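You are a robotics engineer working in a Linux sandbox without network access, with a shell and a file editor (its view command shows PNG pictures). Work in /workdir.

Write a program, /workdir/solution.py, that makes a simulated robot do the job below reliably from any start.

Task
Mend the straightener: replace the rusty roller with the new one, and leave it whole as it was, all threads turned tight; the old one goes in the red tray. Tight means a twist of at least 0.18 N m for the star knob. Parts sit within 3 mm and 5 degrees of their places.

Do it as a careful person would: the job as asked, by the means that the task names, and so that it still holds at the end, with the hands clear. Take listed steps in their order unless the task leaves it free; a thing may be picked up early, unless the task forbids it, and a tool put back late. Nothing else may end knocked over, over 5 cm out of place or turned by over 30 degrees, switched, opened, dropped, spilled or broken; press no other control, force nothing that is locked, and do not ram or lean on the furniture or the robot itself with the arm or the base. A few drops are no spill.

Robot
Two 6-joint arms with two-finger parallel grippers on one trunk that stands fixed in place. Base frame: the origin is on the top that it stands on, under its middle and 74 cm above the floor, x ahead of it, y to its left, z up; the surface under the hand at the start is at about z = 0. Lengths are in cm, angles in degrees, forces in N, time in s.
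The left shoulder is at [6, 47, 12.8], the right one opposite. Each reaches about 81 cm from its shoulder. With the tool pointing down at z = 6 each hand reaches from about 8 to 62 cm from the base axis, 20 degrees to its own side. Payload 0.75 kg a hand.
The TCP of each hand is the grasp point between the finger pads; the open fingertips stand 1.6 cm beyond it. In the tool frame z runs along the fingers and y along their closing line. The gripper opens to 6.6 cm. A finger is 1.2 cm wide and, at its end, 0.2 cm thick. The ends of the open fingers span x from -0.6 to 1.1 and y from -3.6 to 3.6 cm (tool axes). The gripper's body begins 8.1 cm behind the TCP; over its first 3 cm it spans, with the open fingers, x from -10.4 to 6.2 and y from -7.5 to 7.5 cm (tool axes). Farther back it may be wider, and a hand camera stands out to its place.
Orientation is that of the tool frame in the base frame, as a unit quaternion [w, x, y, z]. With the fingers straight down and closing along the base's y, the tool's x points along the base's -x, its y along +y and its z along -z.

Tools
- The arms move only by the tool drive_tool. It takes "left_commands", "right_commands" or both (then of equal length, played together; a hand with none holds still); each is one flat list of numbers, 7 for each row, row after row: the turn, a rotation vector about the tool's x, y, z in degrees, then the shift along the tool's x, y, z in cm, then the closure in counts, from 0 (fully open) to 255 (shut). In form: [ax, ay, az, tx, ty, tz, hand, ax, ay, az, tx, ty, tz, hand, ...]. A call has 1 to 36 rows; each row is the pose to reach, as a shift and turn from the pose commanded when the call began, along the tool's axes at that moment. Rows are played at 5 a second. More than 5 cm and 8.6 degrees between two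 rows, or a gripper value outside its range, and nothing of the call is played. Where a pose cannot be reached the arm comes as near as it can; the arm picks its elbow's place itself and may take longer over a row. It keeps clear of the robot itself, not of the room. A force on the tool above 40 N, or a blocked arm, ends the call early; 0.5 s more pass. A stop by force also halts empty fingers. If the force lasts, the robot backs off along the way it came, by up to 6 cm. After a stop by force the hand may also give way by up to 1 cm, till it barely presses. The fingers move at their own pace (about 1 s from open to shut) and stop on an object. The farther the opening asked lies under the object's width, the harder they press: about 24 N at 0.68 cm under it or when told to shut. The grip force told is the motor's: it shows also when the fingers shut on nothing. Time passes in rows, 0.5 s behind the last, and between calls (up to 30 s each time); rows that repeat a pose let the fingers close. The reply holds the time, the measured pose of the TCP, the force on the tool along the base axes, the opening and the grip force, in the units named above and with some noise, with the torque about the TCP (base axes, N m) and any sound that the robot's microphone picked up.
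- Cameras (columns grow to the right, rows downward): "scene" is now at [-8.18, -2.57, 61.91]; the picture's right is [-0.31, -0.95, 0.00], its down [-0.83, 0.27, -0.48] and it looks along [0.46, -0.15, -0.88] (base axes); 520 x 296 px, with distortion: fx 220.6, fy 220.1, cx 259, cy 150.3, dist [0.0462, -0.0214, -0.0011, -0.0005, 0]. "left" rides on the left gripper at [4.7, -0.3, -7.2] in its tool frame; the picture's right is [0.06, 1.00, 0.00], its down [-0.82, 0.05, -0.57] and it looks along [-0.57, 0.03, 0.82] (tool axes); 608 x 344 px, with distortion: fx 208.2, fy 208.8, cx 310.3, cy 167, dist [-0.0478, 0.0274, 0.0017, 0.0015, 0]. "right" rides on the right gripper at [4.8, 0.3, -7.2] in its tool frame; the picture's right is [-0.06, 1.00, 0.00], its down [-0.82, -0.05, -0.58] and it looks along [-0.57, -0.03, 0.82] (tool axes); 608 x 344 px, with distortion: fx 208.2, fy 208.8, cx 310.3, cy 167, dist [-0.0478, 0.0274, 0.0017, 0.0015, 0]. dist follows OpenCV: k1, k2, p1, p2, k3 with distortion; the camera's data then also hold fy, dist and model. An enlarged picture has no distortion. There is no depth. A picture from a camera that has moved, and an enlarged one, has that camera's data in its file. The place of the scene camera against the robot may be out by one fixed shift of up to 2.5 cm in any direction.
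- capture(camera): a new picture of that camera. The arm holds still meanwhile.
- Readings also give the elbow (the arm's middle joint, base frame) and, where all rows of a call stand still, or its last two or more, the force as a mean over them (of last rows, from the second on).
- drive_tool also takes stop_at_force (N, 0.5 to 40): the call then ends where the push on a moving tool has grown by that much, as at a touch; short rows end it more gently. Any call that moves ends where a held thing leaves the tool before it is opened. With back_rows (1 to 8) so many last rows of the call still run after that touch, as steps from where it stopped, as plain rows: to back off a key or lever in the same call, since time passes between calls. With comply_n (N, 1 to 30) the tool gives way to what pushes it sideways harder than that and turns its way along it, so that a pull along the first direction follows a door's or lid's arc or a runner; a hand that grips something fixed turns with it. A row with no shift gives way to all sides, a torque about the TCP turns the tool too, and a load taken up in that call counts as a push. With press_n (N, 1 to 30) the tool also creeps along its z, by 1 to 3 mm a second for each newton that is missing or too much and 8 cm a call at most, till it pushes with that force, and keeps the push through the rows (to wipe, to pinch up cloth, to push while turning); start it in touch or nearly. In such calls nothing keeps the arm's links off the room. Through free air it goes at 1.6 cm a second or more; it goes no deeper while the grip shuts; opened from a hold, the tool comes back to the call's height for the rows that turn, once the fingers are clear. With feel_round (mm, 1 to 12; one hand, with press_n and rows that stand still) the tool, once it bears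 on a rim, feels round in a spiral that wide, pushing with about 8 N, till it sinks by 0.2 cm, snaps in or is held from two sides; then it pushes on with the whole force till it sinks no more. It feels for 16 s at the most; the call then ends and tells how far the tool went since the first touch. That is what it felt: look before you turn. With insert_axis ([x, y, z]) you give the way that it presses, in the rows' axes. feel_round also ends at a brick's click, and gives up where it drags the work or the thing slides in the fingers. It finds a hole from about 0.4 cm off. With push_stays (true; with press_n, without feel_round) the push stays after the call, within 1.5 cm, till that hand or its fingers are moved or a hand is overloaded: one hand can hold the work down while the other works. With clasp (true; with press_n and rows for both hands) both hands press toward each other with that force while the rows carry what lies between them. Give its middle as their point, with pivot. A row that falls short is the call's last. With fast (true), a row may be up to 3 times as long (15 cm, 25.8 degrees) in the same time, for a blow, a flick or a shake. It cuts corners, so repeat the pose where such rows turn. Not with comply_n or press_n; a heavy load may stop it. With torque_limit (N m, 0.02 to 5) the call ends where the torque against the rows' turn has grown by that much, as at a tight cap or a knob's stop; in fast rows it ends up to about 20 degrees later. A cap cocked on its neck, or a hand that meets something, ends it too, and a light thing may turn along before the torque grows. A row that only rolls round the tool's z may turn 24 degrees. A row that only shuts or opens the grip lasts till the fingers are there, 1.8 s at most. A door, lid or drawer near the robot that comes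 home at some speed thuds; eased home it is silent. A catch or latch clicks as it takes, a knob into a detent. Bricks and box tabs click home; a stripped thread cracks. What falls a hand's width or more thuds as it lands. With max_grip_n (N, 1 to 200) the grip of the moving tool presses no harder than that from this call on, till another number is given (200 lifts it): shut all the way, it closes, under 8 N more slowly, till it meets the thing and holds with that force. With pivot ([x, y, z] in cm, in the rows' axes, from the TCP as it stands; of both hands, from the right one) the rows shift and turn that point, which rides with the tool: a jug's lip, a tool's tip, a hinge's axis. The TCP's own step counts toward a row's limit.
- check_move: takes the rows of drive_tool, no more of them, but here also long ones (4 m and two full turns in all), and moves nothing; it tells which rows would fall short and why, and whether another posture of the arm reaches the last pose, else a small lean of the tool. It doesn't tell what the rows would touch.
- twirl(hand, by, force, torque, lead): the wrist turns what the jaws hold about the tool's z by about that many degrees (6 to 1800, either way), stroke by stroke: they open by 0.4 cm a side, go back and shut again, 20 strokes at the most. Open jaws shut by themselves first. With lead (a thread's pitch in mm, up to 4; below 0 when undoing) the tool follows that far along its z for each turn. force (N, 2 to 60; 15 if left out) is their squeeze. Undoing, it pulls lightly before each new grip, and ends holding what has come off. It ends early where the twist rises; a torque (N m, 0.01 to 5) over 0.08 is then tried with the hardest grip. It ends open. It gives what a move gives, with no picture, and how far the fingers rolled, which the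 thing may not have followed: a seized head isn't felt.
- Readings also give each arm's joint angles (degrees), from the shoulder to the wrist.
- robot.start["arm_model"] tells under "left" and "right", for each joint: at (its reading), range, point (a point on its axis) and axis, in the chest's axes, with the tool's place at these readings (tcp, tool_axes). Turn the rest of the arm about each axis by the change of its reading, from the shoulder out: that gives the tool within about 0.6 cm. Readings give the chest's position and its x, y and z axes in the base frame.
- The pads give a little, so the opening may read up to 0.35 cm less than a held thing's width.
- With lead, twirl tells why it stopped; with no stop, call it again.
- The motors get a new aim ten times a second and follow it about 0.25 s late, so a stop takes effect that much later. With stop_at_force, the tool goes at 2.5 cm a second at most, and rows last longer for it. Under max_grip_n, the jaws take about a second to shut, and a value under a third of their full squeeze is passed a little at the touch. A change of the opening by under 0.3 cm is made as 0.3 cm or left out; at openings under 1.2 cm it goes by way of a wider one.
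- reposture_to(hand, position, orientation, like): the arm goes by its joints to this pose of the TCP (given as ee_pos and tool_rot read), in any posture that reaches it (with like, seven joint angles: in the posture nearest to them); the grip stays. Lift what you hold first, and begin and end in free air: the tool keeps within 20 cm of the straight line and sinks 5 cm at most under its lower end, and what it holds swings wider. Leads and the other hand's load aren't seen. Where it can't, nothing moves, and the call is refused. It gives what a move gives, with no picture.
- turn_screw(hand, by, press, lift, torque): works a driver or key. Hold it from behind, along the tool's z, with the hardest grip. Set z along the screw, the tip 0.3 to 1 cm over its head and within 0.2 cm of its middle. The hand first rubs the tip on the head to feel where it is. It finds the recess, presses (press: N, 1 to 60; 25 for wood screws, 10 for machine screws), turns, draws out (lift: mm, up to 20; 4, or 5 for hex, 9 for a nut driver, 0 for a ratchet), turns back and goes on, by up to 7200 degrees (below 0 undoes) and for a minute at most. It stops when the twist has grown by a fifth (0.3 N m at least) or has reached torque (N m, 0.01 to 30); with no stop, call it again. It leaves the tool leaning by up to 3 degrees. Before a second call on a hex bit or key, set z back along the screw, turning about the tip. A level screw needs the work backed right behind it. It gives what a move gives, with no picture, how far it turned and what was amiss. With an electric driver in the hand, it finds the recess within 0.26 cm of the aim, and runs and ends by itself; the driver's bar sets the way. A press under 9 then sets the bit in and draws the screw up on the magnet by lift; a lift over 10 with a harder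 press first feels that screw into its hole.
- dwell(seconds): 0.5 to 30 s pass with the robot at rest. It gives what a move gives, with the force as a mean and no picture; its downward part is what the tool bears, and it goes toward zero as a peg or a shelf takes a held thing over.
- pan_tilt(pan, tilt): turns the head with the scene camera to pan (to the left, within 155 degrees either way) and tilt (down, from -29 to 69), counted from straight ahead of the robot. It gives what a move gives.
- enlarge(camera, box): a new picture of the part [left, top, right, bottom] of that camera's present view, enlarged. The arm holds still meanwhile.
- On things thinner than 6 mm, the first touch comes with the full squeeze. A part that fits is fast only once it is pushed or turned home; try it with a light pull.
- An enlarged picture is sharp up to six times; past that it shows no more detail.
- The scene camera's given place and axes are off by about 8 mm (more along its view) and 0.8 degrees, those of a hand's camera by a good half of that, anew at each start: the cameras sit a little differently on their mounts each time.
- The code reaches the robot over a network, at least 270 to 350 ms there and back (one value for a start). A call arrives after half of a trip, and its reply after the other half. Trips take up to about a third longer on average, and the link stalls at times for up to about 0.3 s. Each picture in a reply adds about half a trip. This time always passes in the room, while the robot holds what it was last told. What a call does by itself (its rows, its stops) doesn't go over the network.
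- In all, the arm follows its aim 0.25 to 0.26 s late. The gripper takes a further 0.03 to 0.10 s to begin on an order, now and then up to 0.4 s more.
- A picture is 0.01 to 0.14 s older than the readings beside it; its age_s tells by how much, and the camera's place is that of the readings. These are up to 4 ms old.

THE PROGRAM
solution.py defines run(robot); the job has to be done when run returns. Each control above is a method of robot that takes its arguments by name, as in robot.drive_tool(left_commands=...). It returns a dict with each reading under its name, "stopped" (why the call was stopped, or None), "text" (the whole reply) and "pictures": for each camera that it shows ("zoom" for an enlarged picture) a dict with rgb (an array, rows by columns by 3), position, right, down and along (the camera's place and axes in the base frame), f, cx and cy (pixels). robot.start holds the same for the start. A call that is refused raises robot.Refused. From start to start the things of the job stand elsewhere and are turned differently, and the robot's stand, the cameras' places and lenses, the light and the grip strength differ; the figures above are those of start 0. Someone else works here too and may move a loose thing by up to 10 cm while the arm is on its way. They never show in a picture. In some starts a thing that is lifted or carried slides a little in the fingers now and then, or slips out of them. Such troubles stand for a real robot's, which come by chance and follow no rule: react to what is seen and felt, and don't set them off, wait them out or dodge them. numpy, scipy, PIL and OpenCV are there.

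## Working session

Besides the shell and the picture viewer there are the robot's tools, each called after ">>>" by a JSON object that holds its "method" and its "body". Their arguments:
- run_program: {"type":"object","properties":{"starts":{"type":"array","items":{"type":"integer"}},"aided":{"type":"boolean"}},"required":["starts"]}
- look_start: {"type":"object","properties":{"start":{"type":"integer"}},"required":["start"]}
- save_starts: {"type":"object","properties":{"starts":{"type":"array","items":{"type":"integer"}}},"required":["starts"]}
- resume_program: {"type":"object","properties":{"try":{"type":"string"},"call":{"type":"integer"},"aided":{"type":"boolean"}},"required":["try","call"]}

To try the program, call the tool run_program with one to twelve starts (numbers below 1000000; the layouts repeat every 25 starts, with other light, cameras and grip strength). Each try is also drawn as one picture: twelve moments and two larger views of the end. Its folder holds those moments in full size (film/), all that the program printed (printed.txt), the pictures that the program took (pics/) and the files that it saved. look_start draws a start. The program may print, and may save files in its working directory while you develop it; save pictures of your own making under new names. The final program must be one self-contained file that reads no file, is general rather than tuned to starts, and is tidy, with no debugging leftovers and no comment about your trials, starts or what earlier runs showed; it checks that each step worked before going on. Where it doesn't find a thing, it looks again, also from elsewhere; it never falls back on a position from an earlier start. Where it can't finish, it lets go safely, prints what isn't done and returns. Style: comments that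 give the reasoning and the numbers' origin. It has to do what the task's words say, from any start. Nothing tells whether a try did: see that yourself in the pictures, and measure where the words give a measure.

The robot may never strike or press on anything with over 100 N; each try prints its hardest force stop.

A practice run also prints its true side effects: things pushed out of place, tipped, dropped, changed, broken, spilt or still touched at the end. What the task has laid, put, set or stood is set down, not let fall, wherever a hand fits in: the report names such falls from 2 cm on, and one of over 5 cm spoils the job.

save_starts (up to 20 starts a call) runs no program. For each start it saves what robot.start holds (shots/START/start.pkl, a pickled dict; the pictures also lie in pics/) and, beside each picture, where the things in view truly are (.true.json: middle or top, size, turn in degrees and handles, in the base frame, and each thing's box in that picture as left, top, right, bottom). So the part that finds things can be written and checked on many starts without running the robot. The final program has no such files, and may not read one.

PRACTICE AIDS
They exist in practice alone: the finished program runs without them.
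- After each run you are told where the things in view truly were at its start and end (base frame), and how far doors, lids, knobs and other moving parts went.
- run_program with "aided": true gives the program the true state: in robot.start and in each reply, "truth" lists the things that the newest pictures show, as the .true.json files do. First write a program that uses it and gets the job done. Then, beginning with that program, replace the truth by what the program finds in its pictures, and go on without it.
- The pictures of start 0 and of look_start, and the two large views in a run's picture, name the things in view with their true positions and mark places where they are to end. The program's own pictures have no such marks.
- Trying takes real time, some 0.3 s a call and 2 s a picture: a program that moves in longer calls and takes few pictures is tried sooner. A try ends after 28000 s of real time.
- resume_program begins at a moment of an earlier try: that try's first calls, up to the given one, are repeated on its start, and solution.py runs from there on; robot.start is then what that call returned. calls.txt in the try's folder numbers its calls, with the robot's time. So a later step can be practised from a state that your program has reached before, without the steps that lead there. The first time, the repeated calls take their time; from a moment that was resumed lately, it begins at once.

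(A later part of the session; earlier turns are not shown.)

View /workdir/tmp/a.png

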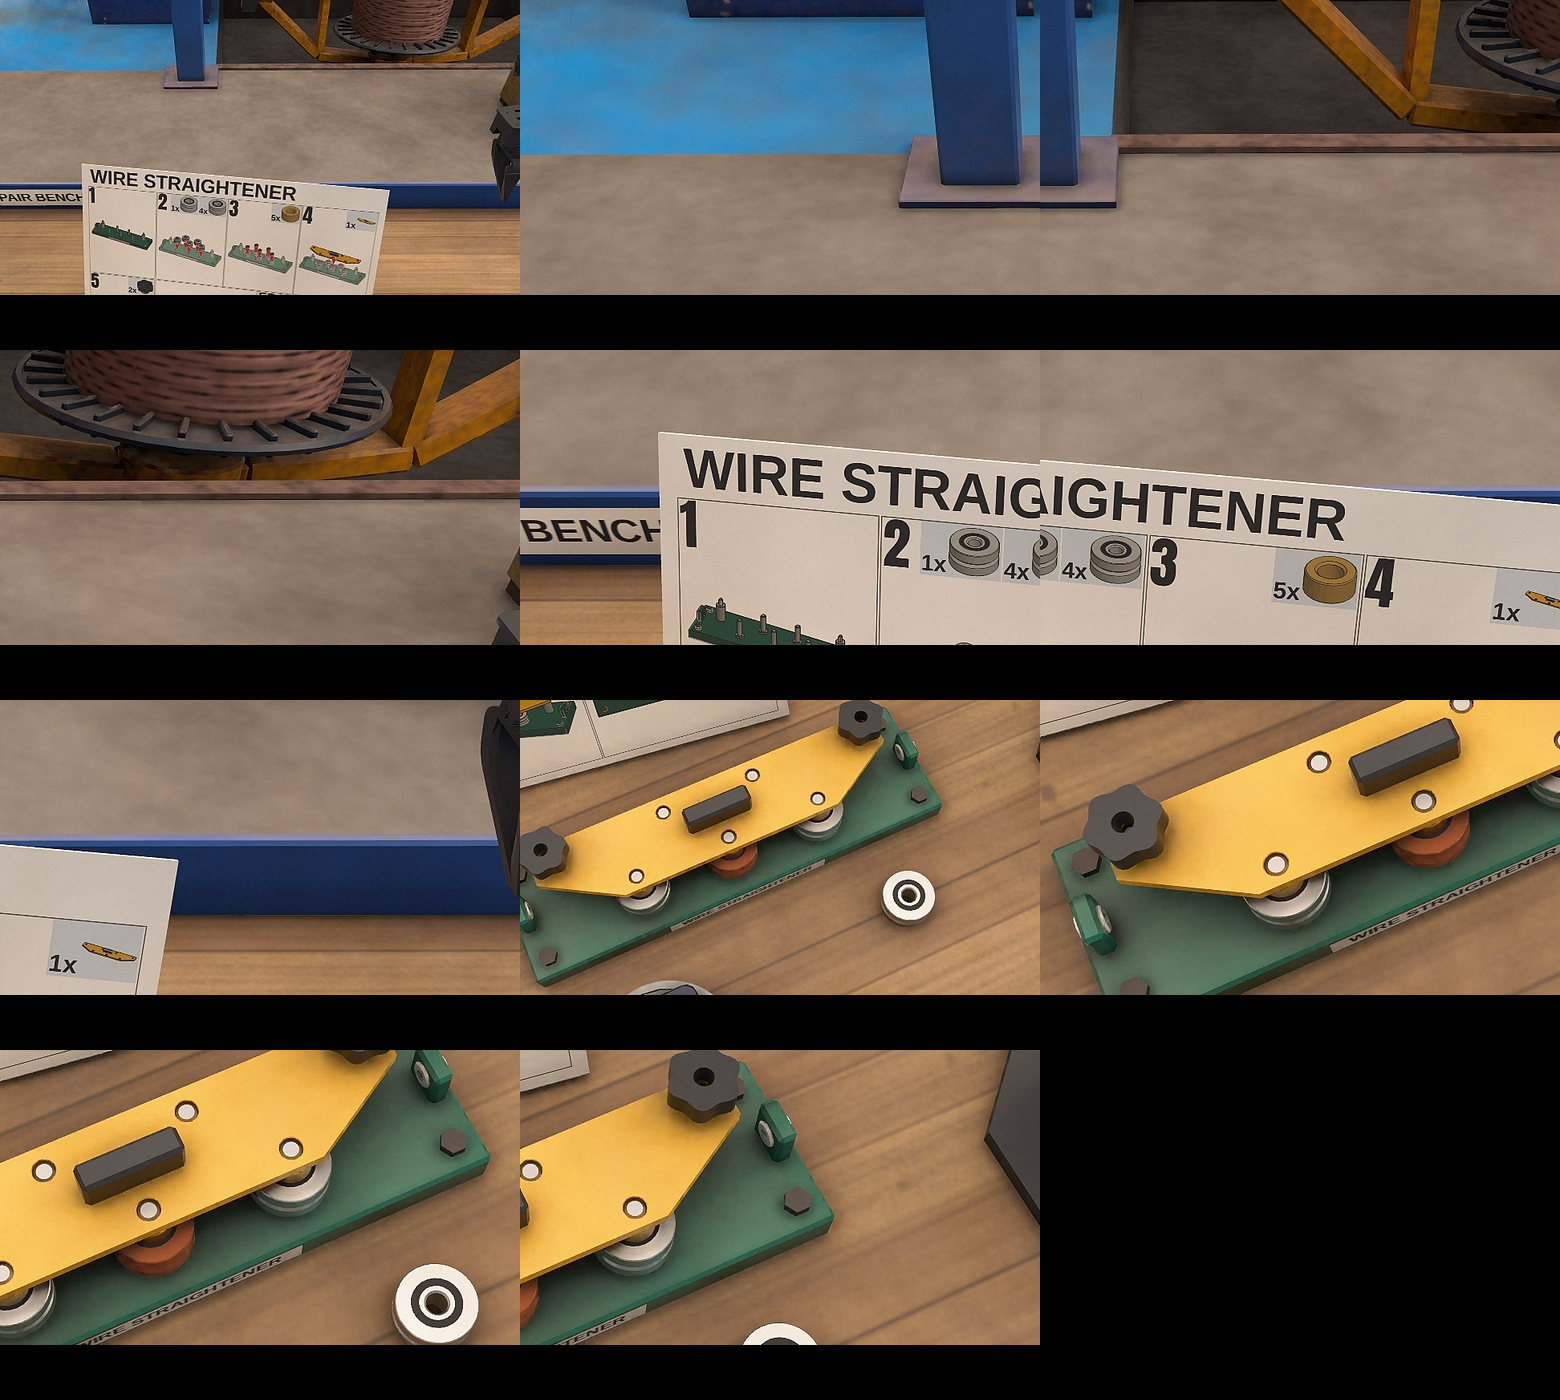

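```bash
cd /workdir; cat > solution.py <<'E'
import numpy as np
def run(robot):
    # leaflet seen from the start pose
    for box in ([100,75,160,115],[145,65,215,115],[190,60,275,110],[120,120,190,165],[165,115,235,155],[215,110,285,150]):
        r=robot.enlarge(camera='scene',box=box)
E
cat > sheet.py <<'E'
import sys,glob
from PIL import Image, ImageDraw
# usage: sheet.py out cols scale files...
out,cols,sc=sys.argv[1],int(sys.argv[2]),float(sys.argv[3]);fs=sys.argv[4:]
ims=[Image.open(f).convert('RGB') for f in fs]
ims=[im.resize((int(im.width*sc),int(im.height*sc)),Image.LANCZOS) for im in ims]
w=max(i.width for i in ims);h=max(i.height for i in ims)
W=Image.new('RGB',(w*cols,h*((len(ims)+cols-1)//cols)))
for i,im in enumerate(ims):
    ImageDraw.Draw(im).text((3,3),fs[i].split('/')[-1][:-4],fill=(0,255,0))
    W.paste(im,((i%cols)*w,(i//cols)*h))
W.save(out)
E
```

```text
(no output)
```

>>> {"method": "run_program", "body": {"starts": [0], "aided": true}}

```text
start 0: the program ran to its end; ended at 3 s after 6 calls; force stops 0; side effects: none; picture: runs/005_start0/film.png
truly, at the start (base frame, cm): roller middle [12.1, -2.8, 3.4], turned -90.0 degrees; new roller middle [3.5, -20.9, 1.0], turned -82.0 degrees; roller middle [12.1, -17.2, 3.4], turned -90.0 degrees; bridge plate middle [14.1, -10.0, 6.8], turned -90.0 degrees; star knob middle [15.9, 2.5, 7.1], turned -90.0 degrees; star knob middle [15.9, -22.5, 7.1], turned -90.0 degrees; rusty roller middle [12.1, -10.0, 3.4], turned -90.0 degrees; red tray top [15.0, 21.0, 0.4], turned -90.0 degrees; leaflet middle [34.7, -0.2, 13.3], turned -98.0 degrees
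truly, at the end (base frame, cm): roller middle [12.1, -2.8, 3.4], turned -90.0 degrees; new roller middle [3.5, -20.9, 1.0], turned -82.0 degrees; roller middle [12.1, -17.2, 3.4], turned -90.0 degrees; bridge plate middle [14.1, -10.0, 6.8], turned -90.0 degrees; star knob middle [15.9, 2.5, 7.1], turned -90.0 degrees; star knob middle [15.9, -22.5, 7.1], turned -90.0 degrees; rusty roller middle [12.1, -10.0, 3.4], turned -90.0 degrees; red tray top [15.0, 21.0, 0.4], turned -90.0 degrees; leaflet middle [34.7, -0.2, 13.3], turned -98.0 degrees
```

```bash
cd /workdir; d=$(ls -d runs/* | tail -1); python3 sheet.py tmp/a.png 2 1.4 $d/pics/*zoom.png
```

```text
(no output)
```

View /workdir/tmp/a.png

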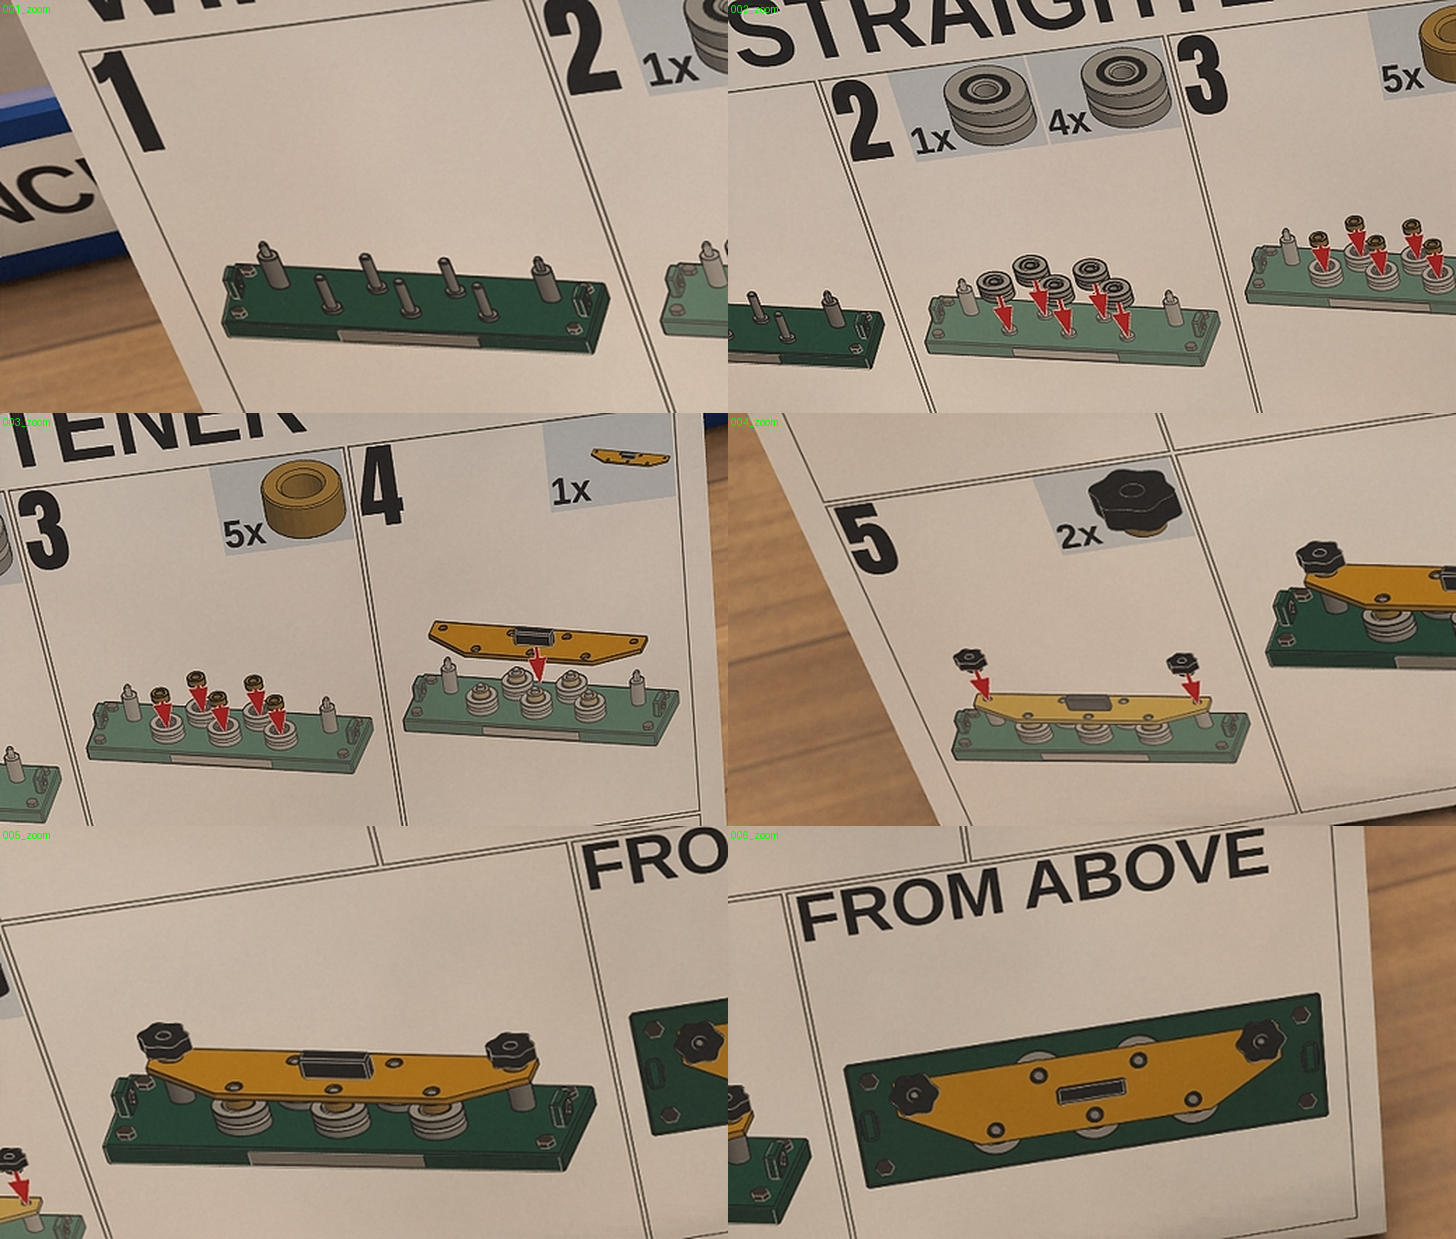

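```bash
cd /workdir; cat > explib.py <<'E'
import numpy as np, pickle, cv2
from scipy.spatial.transform import Rotation as Rot
np.set_printoptions(precision=2,suppress=True,linewidth=160)
LOG=[]
def q2R(q): return Rot.from_quat([q[1],q[2],q[3],q[0]]).as_matrix()
def R2q(R):
    q=Rot.from_matrix(R).as_quat(); return [float(q[3]),float(q[0]),float(q[1]),float(q[2])]
def down(yaw,pitch=0): return Rot.from_euler('z',yaw,degrees=True).as_matrix()@Rot.from_euler('y',-pitch,degrees=True).as_matrix()@np.diag([-1.,1,-1])
def rv(R): return Rot.from_matrix(R).as_rotvec(degrees=True)
def Rv(v): return Rot.from_rotvec(v,degrees=True).as_matrix()
class B:
    def __init__(s,robot):
        s.r=robot; s.last=robot.start; s.grip={'left':0,'right':0}
    def call(s,name,**k):
        o=getattr(s.r,name)(**k)
        if 'left_ee_pos' in o: s.last=o
        LOG.append((name,k,o)); return o
    def pose(s,h): return np.array(s.last[h+'_ee_pos']),q2R(s.last[h+'_tool_rot'])
    def rel(s,h,dp,dr=(0,0,0),grip=None,step=4,hold=0,**k):
        if grip is not None: s.grip[h]=grip
        dp=np.array(dp,float);dr=np.array(dr,float)
        n=int(max(1,np.ceil(np.linalg.norm(dp)/step),np.ceil(np.linalg.norm(dr)/8)))
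        rows=[[*(dr*i/n),*(dp*i/n),s.grip[h]] for i in range(1,n+1)]
        rows+=[rows[-1]]*hold
        return s.call('drive_tool',**{h+'_commands':[float(x) for r in rows for x in r]},**k)
    def go(s,h,p,R,**k):
        p0,R0=s.pose(h)
        o=s.rel(h,R0.T@(np.array(p)-p0),rv(R0.T@R),**k)
        p1,R1=s.pose(h)
        print('go',h,np.array(p),'err',p1-p,rv(R1@R.T),'F',o[h+'_contact_force'],o[h+'_wrist_torque'],'t',o['time'],o['stopped'])
        return o
    def zoom_at(s,cam,pic,P,w):
        u=proj(pic,np.array([P],float))[0]; h=w*pic['rgb'].shape[0]/pic['rgb'].shape[1]
        return s.call('enlarge',camera=cam,box=[int(u[0]-w/2),int(u[1]-h/2),int(u[0]+w/2),int(u[1]+h/2)])
    def save(s): pickle.dump((s.r.start,LOG),open('log.pkl','wb'))
def proj(pic,P):
    R=np.array([pic['right'],pic['down'],pic['along']]); X=(P-pic['position'])@R.T
    K=np.array([[pic['f'],0,pic['cx']],[0,pic.get('fy',pic['f']),pic['cy']],[0,0,1.]])
    return cv2.projectPoints(X.reshape(-1,1,3),np.zeros(3),np.zeros(3),K,np.array(pic.get('dist',[0.]*5),float))[0].reshape(-1,2)
E
cat > e.py <<'E'
def run(robot):
    b=B(robot);h='right'
    o=b.go(h,[16,-25,25],down(60)); print(o['text']); print(o.keys(), o['pictures'].keys())
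    o=b.call('check_move',right_commands=[0,0,0,0,0,5,0]); print(o)
    for i in range(3): b.go(h,[14,-10,16],down(90))
    o=b.call('capture',camera='right'); print(o.keys())
    o=b.call('capture',camera='scene'); sc=o['pictures']['scene']
    b.zoom_at('scene',sc,[14,-10,22],200)
    for i in range(2): b.go(h,[14,-10,16],down(0))
    o=b.call('capture',camera='right')
    b.zoom_at('scene',sc,[14,-10,22],200)
    for i in range(2): b.go(h,[14,-10,16],down(180))
    o=b.call('capture',camera='right')
    b.zoom_at('scene',sc,[14,-10,22],200)
    for i in range(2): b.go(h,[14,-10,11],down(90))
    o=b.call('capture',camera='right')
    b.call('enlarge',camera='right',box=[200,80,420,204])
    b.rel(h,[0,0,0],grip=128); print(b.last['right_grip_width'])
    o=b.call('capture',camera='right')
    b.rel(h,[0,0,0],grip=255); print(b.last['right_grip_width'])
    o=b.call('capture',camera='right')
    b.call('enlarge',camera='right',box=[255,90,365,152])
    b.save()
E
cat explib.py e.py > solution.py
```

```text
(no output)
```

>>> {"method": "run_program", "body": {"starts": [0], "aided": true}}

```text
start 0: the program ran to its end; ended at 27 s after 25 calls; force stops 0; side effects: none; picture: runs/006_start0/film.png
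truly, at the start (base frame, cm): roller middle [12.1, -2.8, 3.4], turned -90.0 degrees; new roller middle [3.5, -20.9, 1.0], turned -82.0 degrees; roller middle [12.1, -17.2, 3.4], turned -90.0 degrees; bridge plate middle [14.1, -10.0, 6.8], turned -90.0 degrees; star knob middle [15.9, 2.5, 7.1], turned -90.0 degrees; star knob middle [15.9, -22.5, 7.1], turned -90.0 degrees; rusty roller middle [12.1, -10.0, 3.4], turned -90.0 degrees; red tray top [15.0, 21.0, 0.4], turned -90.0 degrees; leaflet middle [34.7, -0.2, 13.3], turned -98.0 degrees
truly, at the end (base frame, cm): roller middle [12.1, -2.8, 3.4], turned -90.0 degrees; roller middle [15.9, -6.4, 3.4], turned -90.0 degrees; brass collar middle [15.9, -6.4, 4.9], turned -90.0 degrees; new roller middle [3.5, -20.9, 1.0], turned -82.0 degrees; brass collar middle [12.1, -10.0, 4.9], turned -90.0 degrees; roller middle [15.9, -13.6, 3.4], turned -90.0 degrees; brass collar middle [15.9, -13.6, 4.9], turned -90.0 degrees; roller middle [12.1, -17.2, 3.4], turned -90.0 degrees; bridge plate middle [14.1, -10.0, 6.8], turned -90.0 degrees; star knob middle [15.9, 2.5, 7.1], turned -90.0 degrees; star knob middle [15.9, -22.5, 7.1], turned -90.0 degrees; rusty roller middle [12.1, -10.0, 3.4], turned -90.0 degrees; red tray top [15.0, 21.0, 0.4], turned -90.0 degrees; leaflet middle [34.7, -0.2, 13.3], turned -98.0 degrees; red tray middle [15.0, 21.0, 1.8], turned -90.0 degrees
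out the tool's z of", 'chest position', 'chest axes', 'head pan, tilt', 'truth', 'pictures']) dict_keys([])
{'stopped': None, 'text': 'every row is in reach', 'every row is in reach': '', 'truth': [{'name': 'roller', 'centre': [12.1, -2.8, 3.4], 'size': [4.0, 4.0, 2.0], 'yaw': -90.0, 'tilt': 0, 'foot_top_z': [2.4, 4.4]}, {'name': 'new roller', 'centre': [3.5, -20.9, 1.0], 'size': [4.0, 4.0, 2.0], 'yaw': -82.0, 'tilt': 0, 'foot_top_z': [0.0, 2.0]}, {'name': 'roller', 'centre': [12.1, -17.2, 3.4], 'size': [4.0, 4.0, 2.0], 'yaw': -90.0, 'tilt': 0, 'foot_top_z': [2.4, 4.4]}, {'name': 'bridge plate', 'centre': [14.1, -10.0, 6.8], 'size': [27.8, 6.0, 2.6], 'yaw': -90.0, 'tilt': 0, 'foot_top_z': [5.5, 8.1], 'handles': [[14.0, -10.0, 7.2]]}, {'name': 'star knob', 'centre': [15.9, 2.5, 7.1], 'size': [3.5, 3.5, 2.1], 'yaw': -90.0, 'tilt': 0, 'foot_top_z': [6.1, 8.2]}, {'name': 'star knob', 'centre': [15.9, -22.5, 7.1], 'size': [3.5, 3.5, 2.1], 'yaw': -90.0, 'tilt': 0, 'foot_top_z': [6.1, 8.2]}, {'name': 'rusty roller', 'centre': [12.1, -10.0, 3.4], 'size': [4.0, 4.0, 2.0], 'yaw': -90.0, 'tilt': 0, 'foot_top_z': [2.4, 4.4]}, {'name': 'red tray', 'top': [15.0, 21.0, 0.4], 'size': [12.0, 10.0], 'yaw': -90.0}, {'name': 'leaflet', 'centre': [34.7, -0.2, 13.3], 'size': [42.0, 19.3, 26.5], 'yaw': -98.0, 'tilt': 0, 'foot_top_z': [0.0, 26.5]}], 'pictures': {}}
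go right [ 14 -10  16] err [-0.21 -0.57 -0.39] [-0.97  0.    0.  ] F [-1.3, -5.5, -2.0] [-0.09, -0.02, -0.08] t 4.5 None
go right [ 14 -10  16] err [-0.13  0.14 -0.04] [0.   0.   0.32] F [-2.5, -6.4, -1.6] [0.04, -0.08, -0.11] t 5.5 None
go right [ 14 -10  16] err [-0.1   0.23 -0.04] [ 0.24 -0.08  0.32] F [-0.1, -1.6, 0.4] [-0.1, 0.06, -0.01] t 6.6 None
dict_keys(['stopped', 'text', 'taken', 'truth', 'pictures'])
go right [ 14 -10  16] err [ 0.06  0.07 -0.02] [-0.11  0.23  0.57] F [0.5, 2.4, 0.4] [-0.05, 0.05, 0.1] t 11.5 None
go right [ 14 -10  16] err [ 0.09  0.15 -0.07] [ 0.11  0.   -0.11] F [1.4, 5.9, 0.3] [-0.04, 0.07, 0.05] t 12.5 None
go right [ 14 -10  16] err [ 0.12 -0.03 -0.25] [-0.13  0.13 82.87] F [0.7, 3.9, -0.8] [-0.04, -0.07, 0.08] t 16.9 None
go right [ 14 -10  16] err [ 0.16 -0.05 -0.24] [ 0.    0.25 82.62] F [1.0, 4.9, 0.0] [0.02, -0.06, 0.12] t 18.0 None
go right [ 14 -10  11] err [ 0.21 -0.08  4.78] [  0.37   0.37 172.3 ] F [0.7, 2.4, -0.9] [0.09, 0.01, 0.1] t 20.0 None
go right [ 14 -10  11] err [ 0.4  -0.13  4.78] [  0.73   0.24 171.81] F [-0.4, 4.0, -0.4] [0.06, -0.08, 0.09] t 21.1 None
3.29
0.0
```

```bash
cd /workdir; d=$(ls -d runs/* | tail -1); ls $d $d/pics; python3 sheet.py tmp/a.png 3 1 $(ls $d/pics/*.png | grep -v 000_)
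```

```text
runs/006_start0:
calls.txt
film
film.png
log.pkl
pics
printed.txt
solution.py

runs/006_start0/pics:
000_left.json
000_left.png
000_right.json
000_right.png
000_scene.json
000_scene.png
007_right.json
007_right.png
008_scene.json
008_scene.png
009_zoom.json
009_zoom.png
013_right.json
013_right.png
014_zoom.json
014_zoom.png
018_right.json
018_right.png
019_zoom.json
019_zoom.png
022_right.json
022_right.png
023_zoom.json
023_zoom.png
026_right.json
026_right.png
028_right.json
028_right.png
029_zoom.json
029_zoom.png
```

View /workdir/tmp/a.png

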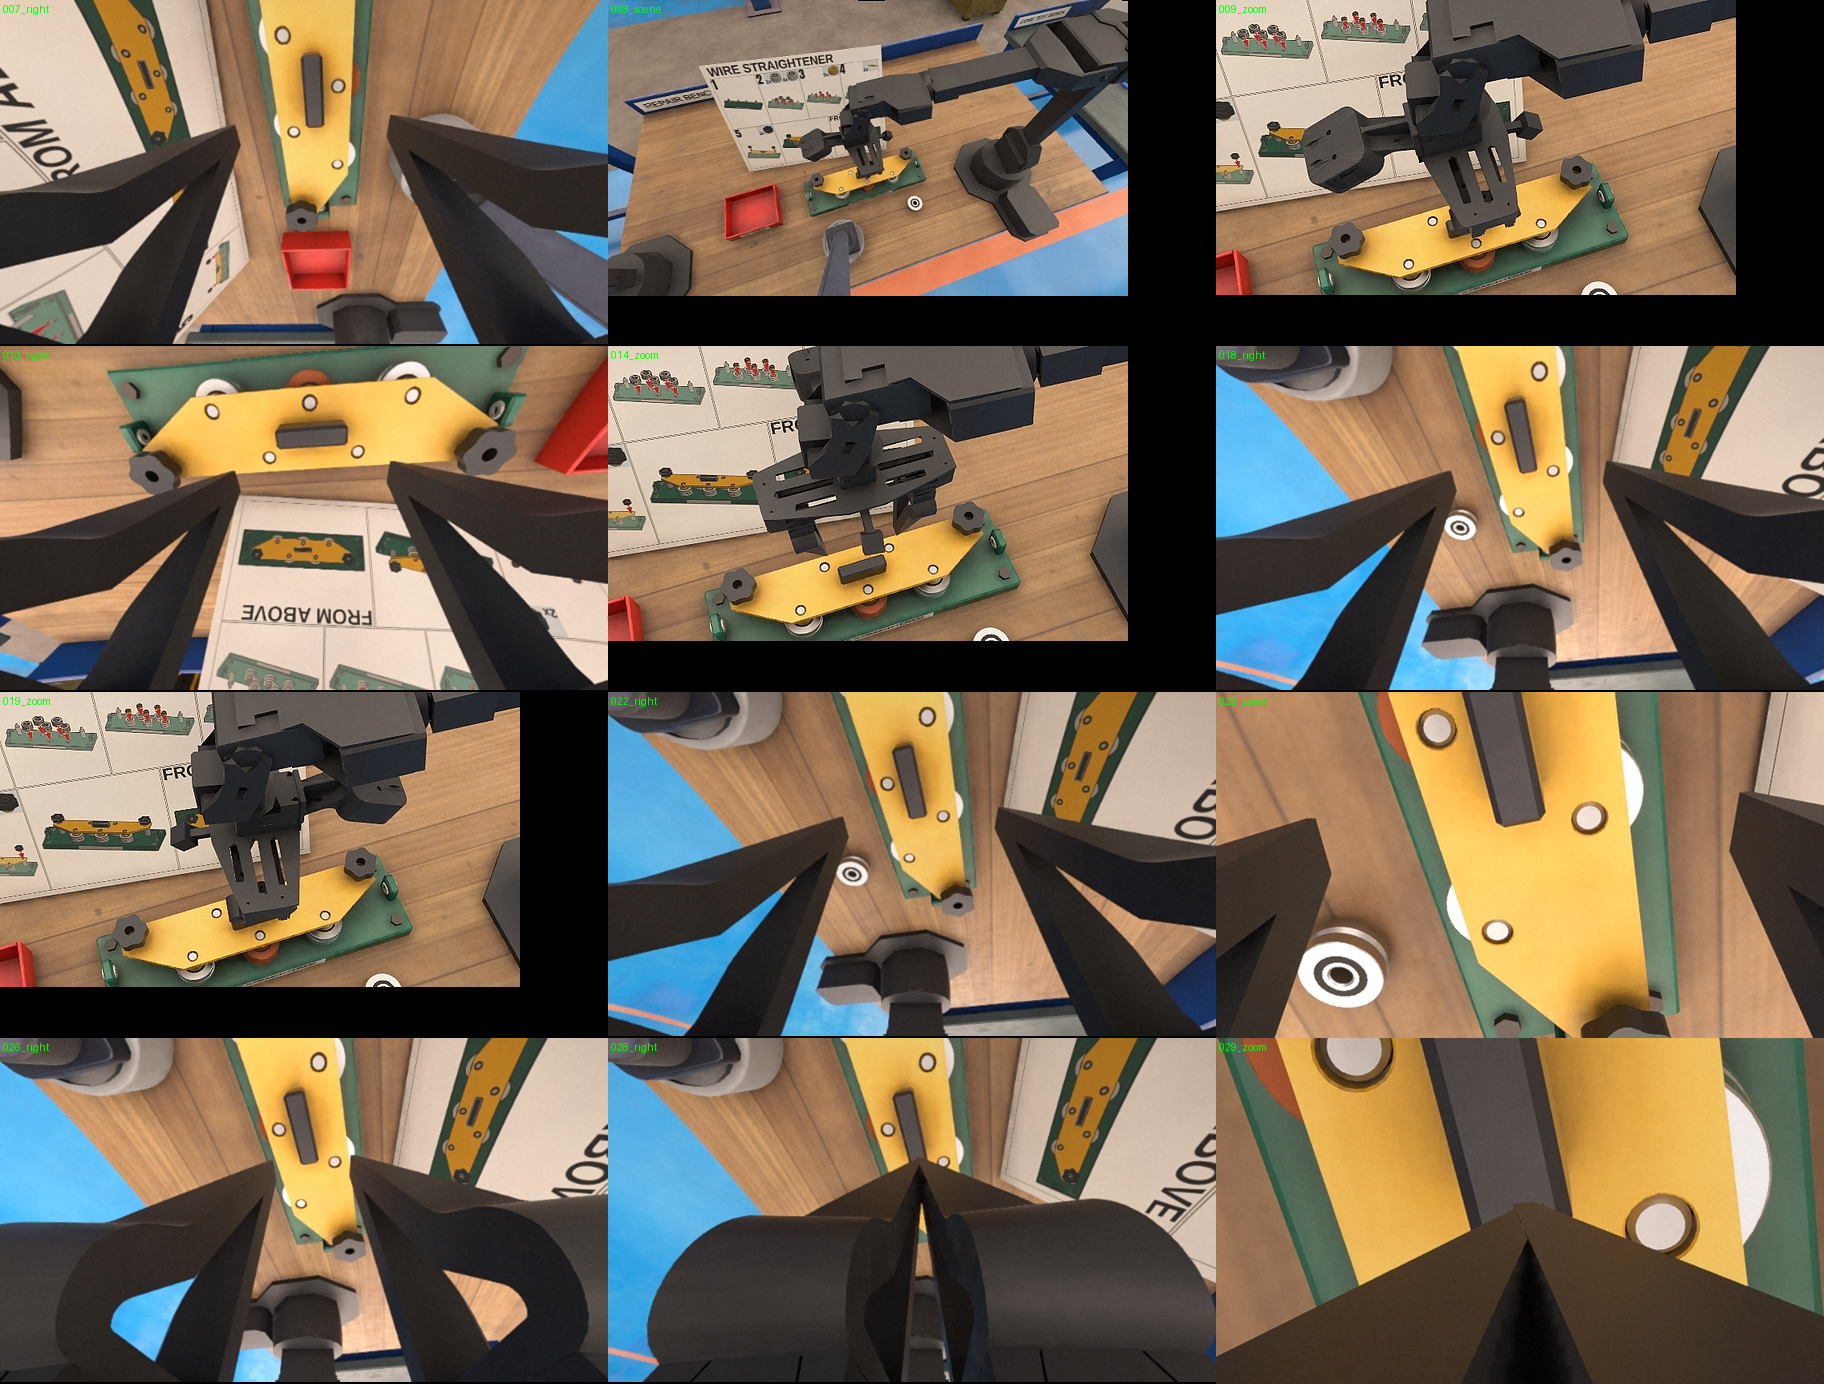

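```bash
cd /workdir; head -c 2600 runs/006_start0/printed.txt; python3 -c "
import pickle
st,L=pickle.load(open('runs/006_start0/log.pkl','rb'))
for n,k,o in L:
    if n=='drive_tool': print(o['right_joint angles'], o['right_ee_pos'])
print(L[5][2]['text'], L[5][2]['taken']); print(L[-1][2]['text'])
print([l for l in L[11][2]['text'].split('\n')][:4])
for n,k,o in L:
    if n=='drive_tool': print([l for l in o['text'].split('\n') if not l.startswith(('left','right','chest','head','time'))])
"
```

```text
go right [ 16 -25  25] err [0.09 0.03 0.1 ] [-0.17 -0.63 -0.57] F [0.4, 1.1, 2.5] [-0.1, 0.06, -0.11] t 2.3 None
time: 2.3
left_ee_pos: [39.67, 47.02, 28.44]
left_tool_rot: [-0.009, 0.002, 1.0, 0.002]
left_contact_force: [-0.1, -0.2, 0.3]
left_wrist_torque: [-0.02, 0.0, -0.01]
left_grip_width: 6.59
left_gripper_force: 0.0
left_joint angles: [0.1, -2.7, 0.0, 82.5, -0.2, 101.4, -0.3]
left_elbow: [10.51, 46.99, 43.1]
right_ee_pos: [16.09, -24.97, 25.1]
right_tool_rot: [0.004, -0.496, 0.869, -0.004]
right_contact_force: [0.4, 1.1, 2.5]
right_wrist_torque: [-0.1, 0.06, -0.11]
right_grip_width: 6.59
right_gripper_force: 0.0
right_joint angles: [65.9, -22.0, 0.0, 107.8, -0.6, 94.1, 6.5]
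right_elbow: [3.71, -52.19, 42.78]
right joints allow a turn about the tool's z of: [160.0, -180.0]
chest position: [0.01, -0.0, 12.8]
chest axes: [[1.0, 0.0, 0.0], [0.0, 1.0, 0.0], [0.0, 0.0, 1.0]]
head pan, tilt: [-18.1, 61.2]
dict_keys(['stopped', 'text', 'time', 'left_ee_pos', 'left_tool_rot', 'left_contact_force', 'left_wrist_torque', 'left_grip_width', 'left_gripper_force', 'left_joint angles', 'left_elbow', 'right_ee_pos', 'right_tool_rot', 'right_contact_force', 'right_wrist_torque', 'right_grip_width', 'right_gripper_force', 'right_joint angles', 'right_elbow', "right joints allow a turn about the tool's z of", 'chest position', 'chest axes', 'head pan, tilt', 'truth', 'pictures']) dict_keys([])
{'stopped': None, 'text': 'every row is in reach', 'every row is in reach': '', 'truth': [{'name': 'roller', 'centre': [12.1, -2.8, 3.4], 'size': [4.0, 4.0, 2.0], 'yaw': -90.0, 'tilt': 0, 'foot_top_z': [2.4, 4.4]}, {'name': 'new roller', 'centre': [3.5, -20.9, 1.0], 'size': [4.0, 4.0, 2.0], 'yaw': -82.0, 'tilt': 0, 'foot_top_z': [0.0, 2.0]}, {'name': 'roller', 'centre': [12.1, -17.2, 3.4], 'size': [4.0, 4.0, 2.0], 'yaw': -90.0, 'tilt': 0, 'foot_top_z': [2.4, 4.4]}, {'name': 'bridge plate', 'centre': [14.1, -10.0, 6.8], 'size': [27.8, 6.0, 2.6], 'yaw': -90.0, 'tilt': 0, 'foot_top_z': [5.5, 8.1], 'handles': [[14.0, -10.0, 7.2]]}, {'name': 'star knob', 'centre': [15.9, 2.5, 7.1], 'size': [3.5, 3.5, 2.1], 'yaw': -90.0, 'tilt': 0, 'foot_top_z': [6.1, 8.2]}, {'name': 'star knob', 'centre': [15.9, -22.5, 7.1], 'size': [3.5, 3.5, 2.1], 'yaw': -90.0, 'tilt': 0, 'foot_top_z': [6.1, 8.2]}, {'name': 'rusty roller', 'centre': [12.1, -10.0, 3.4], 'size': [4.0, 4.0, 2.0], 'yaw': -90.0, 'tilt': 0, 'foot_top_z': [2.4, 4.4]}, {'name': 'red tray', 'top': [15.0, 21.0, 0.4], 'size': [12.0, 10.0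], 'yaw': -90.0}, {'name': 'leaflet', 'centre': [34.7, -0.2, 13.3], 'size': [42.0, 19.3, 26.5], 'yaw': -98.[65.9, -22.0, 0.0, 107.8, -0.6, 94.1, 6.5] [16.09, -24.97, 25.1]
[78.1, 4.5, 0.0, 98.3, -0.2, 78.1, -12.0] [13.79, -10.57, 15.61]
[78.1, 5.2, 0.0, 96.8, 0.0, 78.1, -12.3] [13.87, -9.86, 15.96]
[78.1, 5.2, 0.0, 96.7, -0.1, 77.9, -12.3] [13.9, -9.77, 15.96]
[77.7, 5.2, 0.0, 96.7, 0.2, 78.2, 77.0] [14.06, -9.93, 15.98]
[77.7, 5.2, 0.0, 96.8, 0.1, 77.9, 77.7] [14.09, -9.85, 15.93]
[77.6, 5.1, 0.0, 97.2, 0.0, 77.8, 174.7] [14.12, -10.03, 15.75]
[77.5, 5.1, 0.0, 97.2, 0.2, 77.8, 174.7] [14.16, -10.05, 15.76]
[77.4, 5.1, 0.0, 97.2, 0.2, 77.9, 175.0] [14.21, -10.08, 15.78]
[77.0, 5.1, 0.0, 97.2, 0.4, 77.9, 175.0] [14.4, -10.13, 15.78]
[77.0, 5.0, 0.0, 97.2, 0.4, 77.9, 175.1] [14.42, -10.14, 15.8]
[76.9, 5.0, 0.0, 97.2, 0.6, 77.9, 175.1] [14.4, -10.14, 15.82]
taken 
5.47 times; it has an f, cx and cy of its own
['2.59 times; it has an f, cx and cy of its own']
[]
[]
[]
[]
[]
[]
[]
[]
[]
[]
[]
[]
```

```bash
cd /workdir; cat > e.py <<'E'
def run(robot):
    b=B(robot)
    def cap(h): return b.call('capture',camera=h)
    h='right'
    # finger pictures at several openings
    for g in (0,64,128,192,255,0):
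        b.rel(h,[0,0,0],grip=g,hold=1); cap(h); b.call('enlarge',camera=h,box=[200,70,420,194])
    b.go(h,[16,-25,25],down(60))
    for yaw in (0,45,90,135,180,90):
        b.go(h,[14,-10,13],down(yaw)); cap(h)
        b.call('enlarge',camera=h,box=[160,0,460,170])
    for d in ([2,0,0],[-2,0,0],[0,2,0],[0,-2,0],[0,0,2],[0,0,-2]):
        b.go(h,np.array([14,-10,13])+d,down(90)); b.go(h,[14,-10,13],down(90)); cap(h)
    for p,yaw in (([16,-22.5,12],90),([16,-22.5,12],45),([14,0,13],90),([10,-10,20],0),([8,-20,10],60)):
        b.go(h,p,down(yaw)); cap(h); b.call('enlarge',camera=h,box=[200,40,420,164])
    b.go(h,[20,-30,25],down(60))
    h='left'
    for g in (0,128,255,0):
        b.rel(h,[0,0,0],grip=g,hold=1); cap(h); b.call('enlarge',camera=h,box=[200,70,420,194])
    b.go(h,[18,30,28],down(-50))
    for p,yaw in (([16,2.5,13],-90),([16,2.5,13],-45),([16,2.5,13],-135),([14,-5,13],-90),([12,-10,11],-90),([15,21,12],-90)):
        b.go(h,p,down(yaw)); cap(h); b.call('enlarge',camera=h,box=[200,40,420,164])
    b.save()
E
cat explib.py e.py > solution.py
```

```text
(no output)
```

>>> {"method": "run_program", "body": {"starts": [0]}}

```text
start 0: the program ran to its end; ended at 106 s after 102 calls; force stops 0; side effects: none; picture: runs/007_start0/film.png
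truly, at the start (base frame, cm): roller middle [12.1, -2.8, 3.4], turned -90.0 degrees; new roller middle [3.5, -20.9, 1.0], turned -82.0 degrees; roller middle [12.1, -17.2, 3.4], turned -90.0 degrees; bridge plate middle [14.1, -10.0, 6.8], turned -90.0 degrees; star knob middle [15.9, 2.5, 7.1], turned -90.0 degrees; star knob middle [15.9, -22.5, 7.1], turned -90.0 degrees; rusty roller middle [12.1, -10.0, 3.4], turned -90.0 degrees; red tray top [15.0, 21.0, 0.4], turned -90.0 degrees; leaflet middle [34.7, -0.2, 13.3], turned -98.0 degrees
truly, at the end (base frame, cm): roller middle [12.1, -2.8, 3.4], turned -90.0 degrees; roller middle [15.9, -6.4, 3.4], turned -90.0 degrees; new roller middle [3.5, -20.9, 1.0], turned -82.0 degrees; roller middle [15.9, -13.6, 3.4], turned -90.0 degrees; roller middle [12.1, -17.2, 3.4], turned -90.0 degrees; bridge plate middle [14.1, -10.0, 6.8], turned -90.0 degrees; star knob middle [15.9, 2.5, 7.1], turned -90.0 degrees; star knob middle [15.9, -22.5, 7.1], turned -90.0 degrees; rusty roller middle [12.1, -10.0, 3.4], turned -90.0 degrees; red tray top [15.0, 21.0, 0.4], turned -90.0 degrees; red tray middle [15.0, 21.0, 1.8], turned -90.0 degrees; leaflet middle [34.7, -0.2, 13.3], turned -98.0 degrees
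.09] t 42.9 None
go right [14 -8 13] err [ 0.21 -0.38  0.28] [ 0.57 -0.08 -0.32] F [-1.1, -6.0, -1.6] [0.11, 0.02, -0.05] t 44.6 None
go right [ 14 -10  13] err [-0.08  0.52 -0.19] [-0.32  0.16 -0.16] F [1.2, 7.6, -0.1] [-0.08, 0.07, -0.13] t 45.7 None
go right [ 14 -12  13] err [-0.21  0.06  0.1 ] [-0.41  0.08  0.49] F [0.8, 6.2, 0.2] [-0.03, 0.06, -0.09] t 47.2 None
go right [ 14 -10  13] err [ 0.14 -0.59  0.18] [ 0.32 -0.16  0.4 ] F [-1.3, -5.7, -1.6] [0.07, 0.01, 0.06] t 48.3 None
go right [ 14 -10  15] err [ 0.29 -0.01 -0.05] [ 0.24 -0.24 -0.16] F [-1.2, -7.0, -2.1] [0.02, 0.06, 0.08] t 49.9 None
go right [ 14 -10  13] err [0.25 0.39 0.64] [ 0.65 -0.   -0.32] F [1.1, 1.2, 3.1] [-0.11, -0.05, 0.05] t 51.0 None
go right [ 14 -10  11] err [0.02 0.12 0.08] [ 0.24  0.08 -0.16] F [0.1, 0.2, 2.1] [-0.09, 0.02, 0.02] t 52.5 None
go right [ 14 -10  13] err [-0.19 -0.42 -1.34] [-2.03  0.57  0.16] F [1.0, -0.4, -3.7] [0.07, 0.01, 0.0] t 53.6 None
go right [ 16.  -22.5  12. ] err [-0.22  0.56  0.46] [ 1.46 -0.49  0.16] F [1.2, 5.0, 0.5] [-0.08, -0.04, -0.06] t 55.8 None
go right [ 16.  -22.5  12. ] err [-0.06 -0.18  0.16] [ 0.26 -0.02  0.65] F [1.2, 2.0, 1.8] [-0.03, 0.07, 0.06] t 58.9 None
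go right [14  0 13] err [ 0.34 -0.68 -0.46] [-0.57  0.08 -1.3 ] F [-1.0, -8.0, -1.1] [0.04, 0.06, -0.11] t 62.0 None
go right [ 10 -10  20] err [ 0.29  0.75 -0.24] [-0.34 -0.11  1.03] F [0.6, 7.6, 1.7] [0.08, 0.0, 0.07] t 66.3 None
go right [  8 -20  10] err [-0.04 -0.01  0.38] [ 0.36  0.07 -1.02] F [0.2, 5.7, 0.9] [-0.06, -0.07, -0.06] t 69.8 None
go right [ 20 -30  25] err [-0.32 -0.12 -0.47] [0.07 0.57 0.26] F [-0.8, 0.7, -3.4] [0.01, -0.07, -0.1] t 72.9 None
go left [18 30 28] err [ 0.2   0.   -0.18] [ 0.43 -0.71  0.31] F [2.0, -2.7, 2.8] [-0.09, -0.03, -0.07] t 86.0 None
go left [16.   2.5 13. ] err [-0.1   0.48 -0.24] [ 1.05 -0.24  0.4 ] F [-1.4, 7.9, -1.8] [0.07, 0.06, 0.08] t 88.4 None
go left [16.   2.5 13. ] err [-0.18 -0.13 -0.14] [-0.06  0.15 -1.16] F [-2.1, 9.1, -1.2] [-0.05, -0.04, -0.08] t 91.4 None
go left [16.   2.5 13. ] err [-0.06 -0.13 -0.08] [ 0.26 -0.02  0.9 ] F [-1.5, 6.4, -0.9] [-0.09, -0.03, 0.06] t 95.7 None
go left [14 -5 13] err [0.27 0.1  0.08] [-0.32 -0.16 -0.65] F [-0.7, 12.6, -2.3] [-0.03, -0.04, -0.05] t 99.0 None
go left [ 12 -10  11] err [ 0.16 -0.24 -0.01] [0.16 0.   0.08] F [-1.1, 11.1, -1.0] [-0.06, -0.03, -0.06] t 101.4 None
go left [15 21 12] err [-0.67 -0.29 -0.14] [-0.49  0.16  0.16] F [0.3, -5.3, 0.5] [0.12, -0.06, 0.07] t 105.1 None
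```

```bash
cd /workdir; d=$(ls -d runs/* | tail -1); ls $d/pics/*.png | xargs -n1 basename | tr '\n' ' '
```

```text
000_left.png 000_right.png 000_scene.png 002_right.png 003_zoom.png 005_right.png 006_zoom.png 009_right.png 010_zoom.png 012_right.png 013_zoom.png 015_right.png 017_zoom.png 019_right.png 020_zoom.png 024_right.png 025_zoom.png 028_right.png 029_zoom.png 031_right.png 032_zoom.png 035_right.png 036_zoom.png 038_right.png 039_zoom.png 042_right.png 043_zoom.png 046_right.png 050_right.png 053_right.png 057_right.png 060_right.png 064_right.png 066_right.png 067_zoom.png 070_right.png 071_zoom.png 073_right.png 074_zoom.png 077_right.png 078_zoom.png 080_right.png 081_zoom.png 085_left.png 086_zoom.png 088_left.png 089_zoom.png 092_left.png 093_zoom.png 095_left.png 096_zoom.png 100_left.png 101_zoom.png 104_left.png 105_zoom.png 107_left.png 108_zoom.png 111_left.png 112_zoom.png 114_left.png 116_zoom.png 118_left.png 119_zoom.png 
```

```bash
cd /workdir; d=runs/007_start0/pics; python3 sheet.py tmp/a.png 3 1 $d/{003,010,017,025,029,036,039,067,071,101,108,119}_zoom.png
```

```text
(no output)
```

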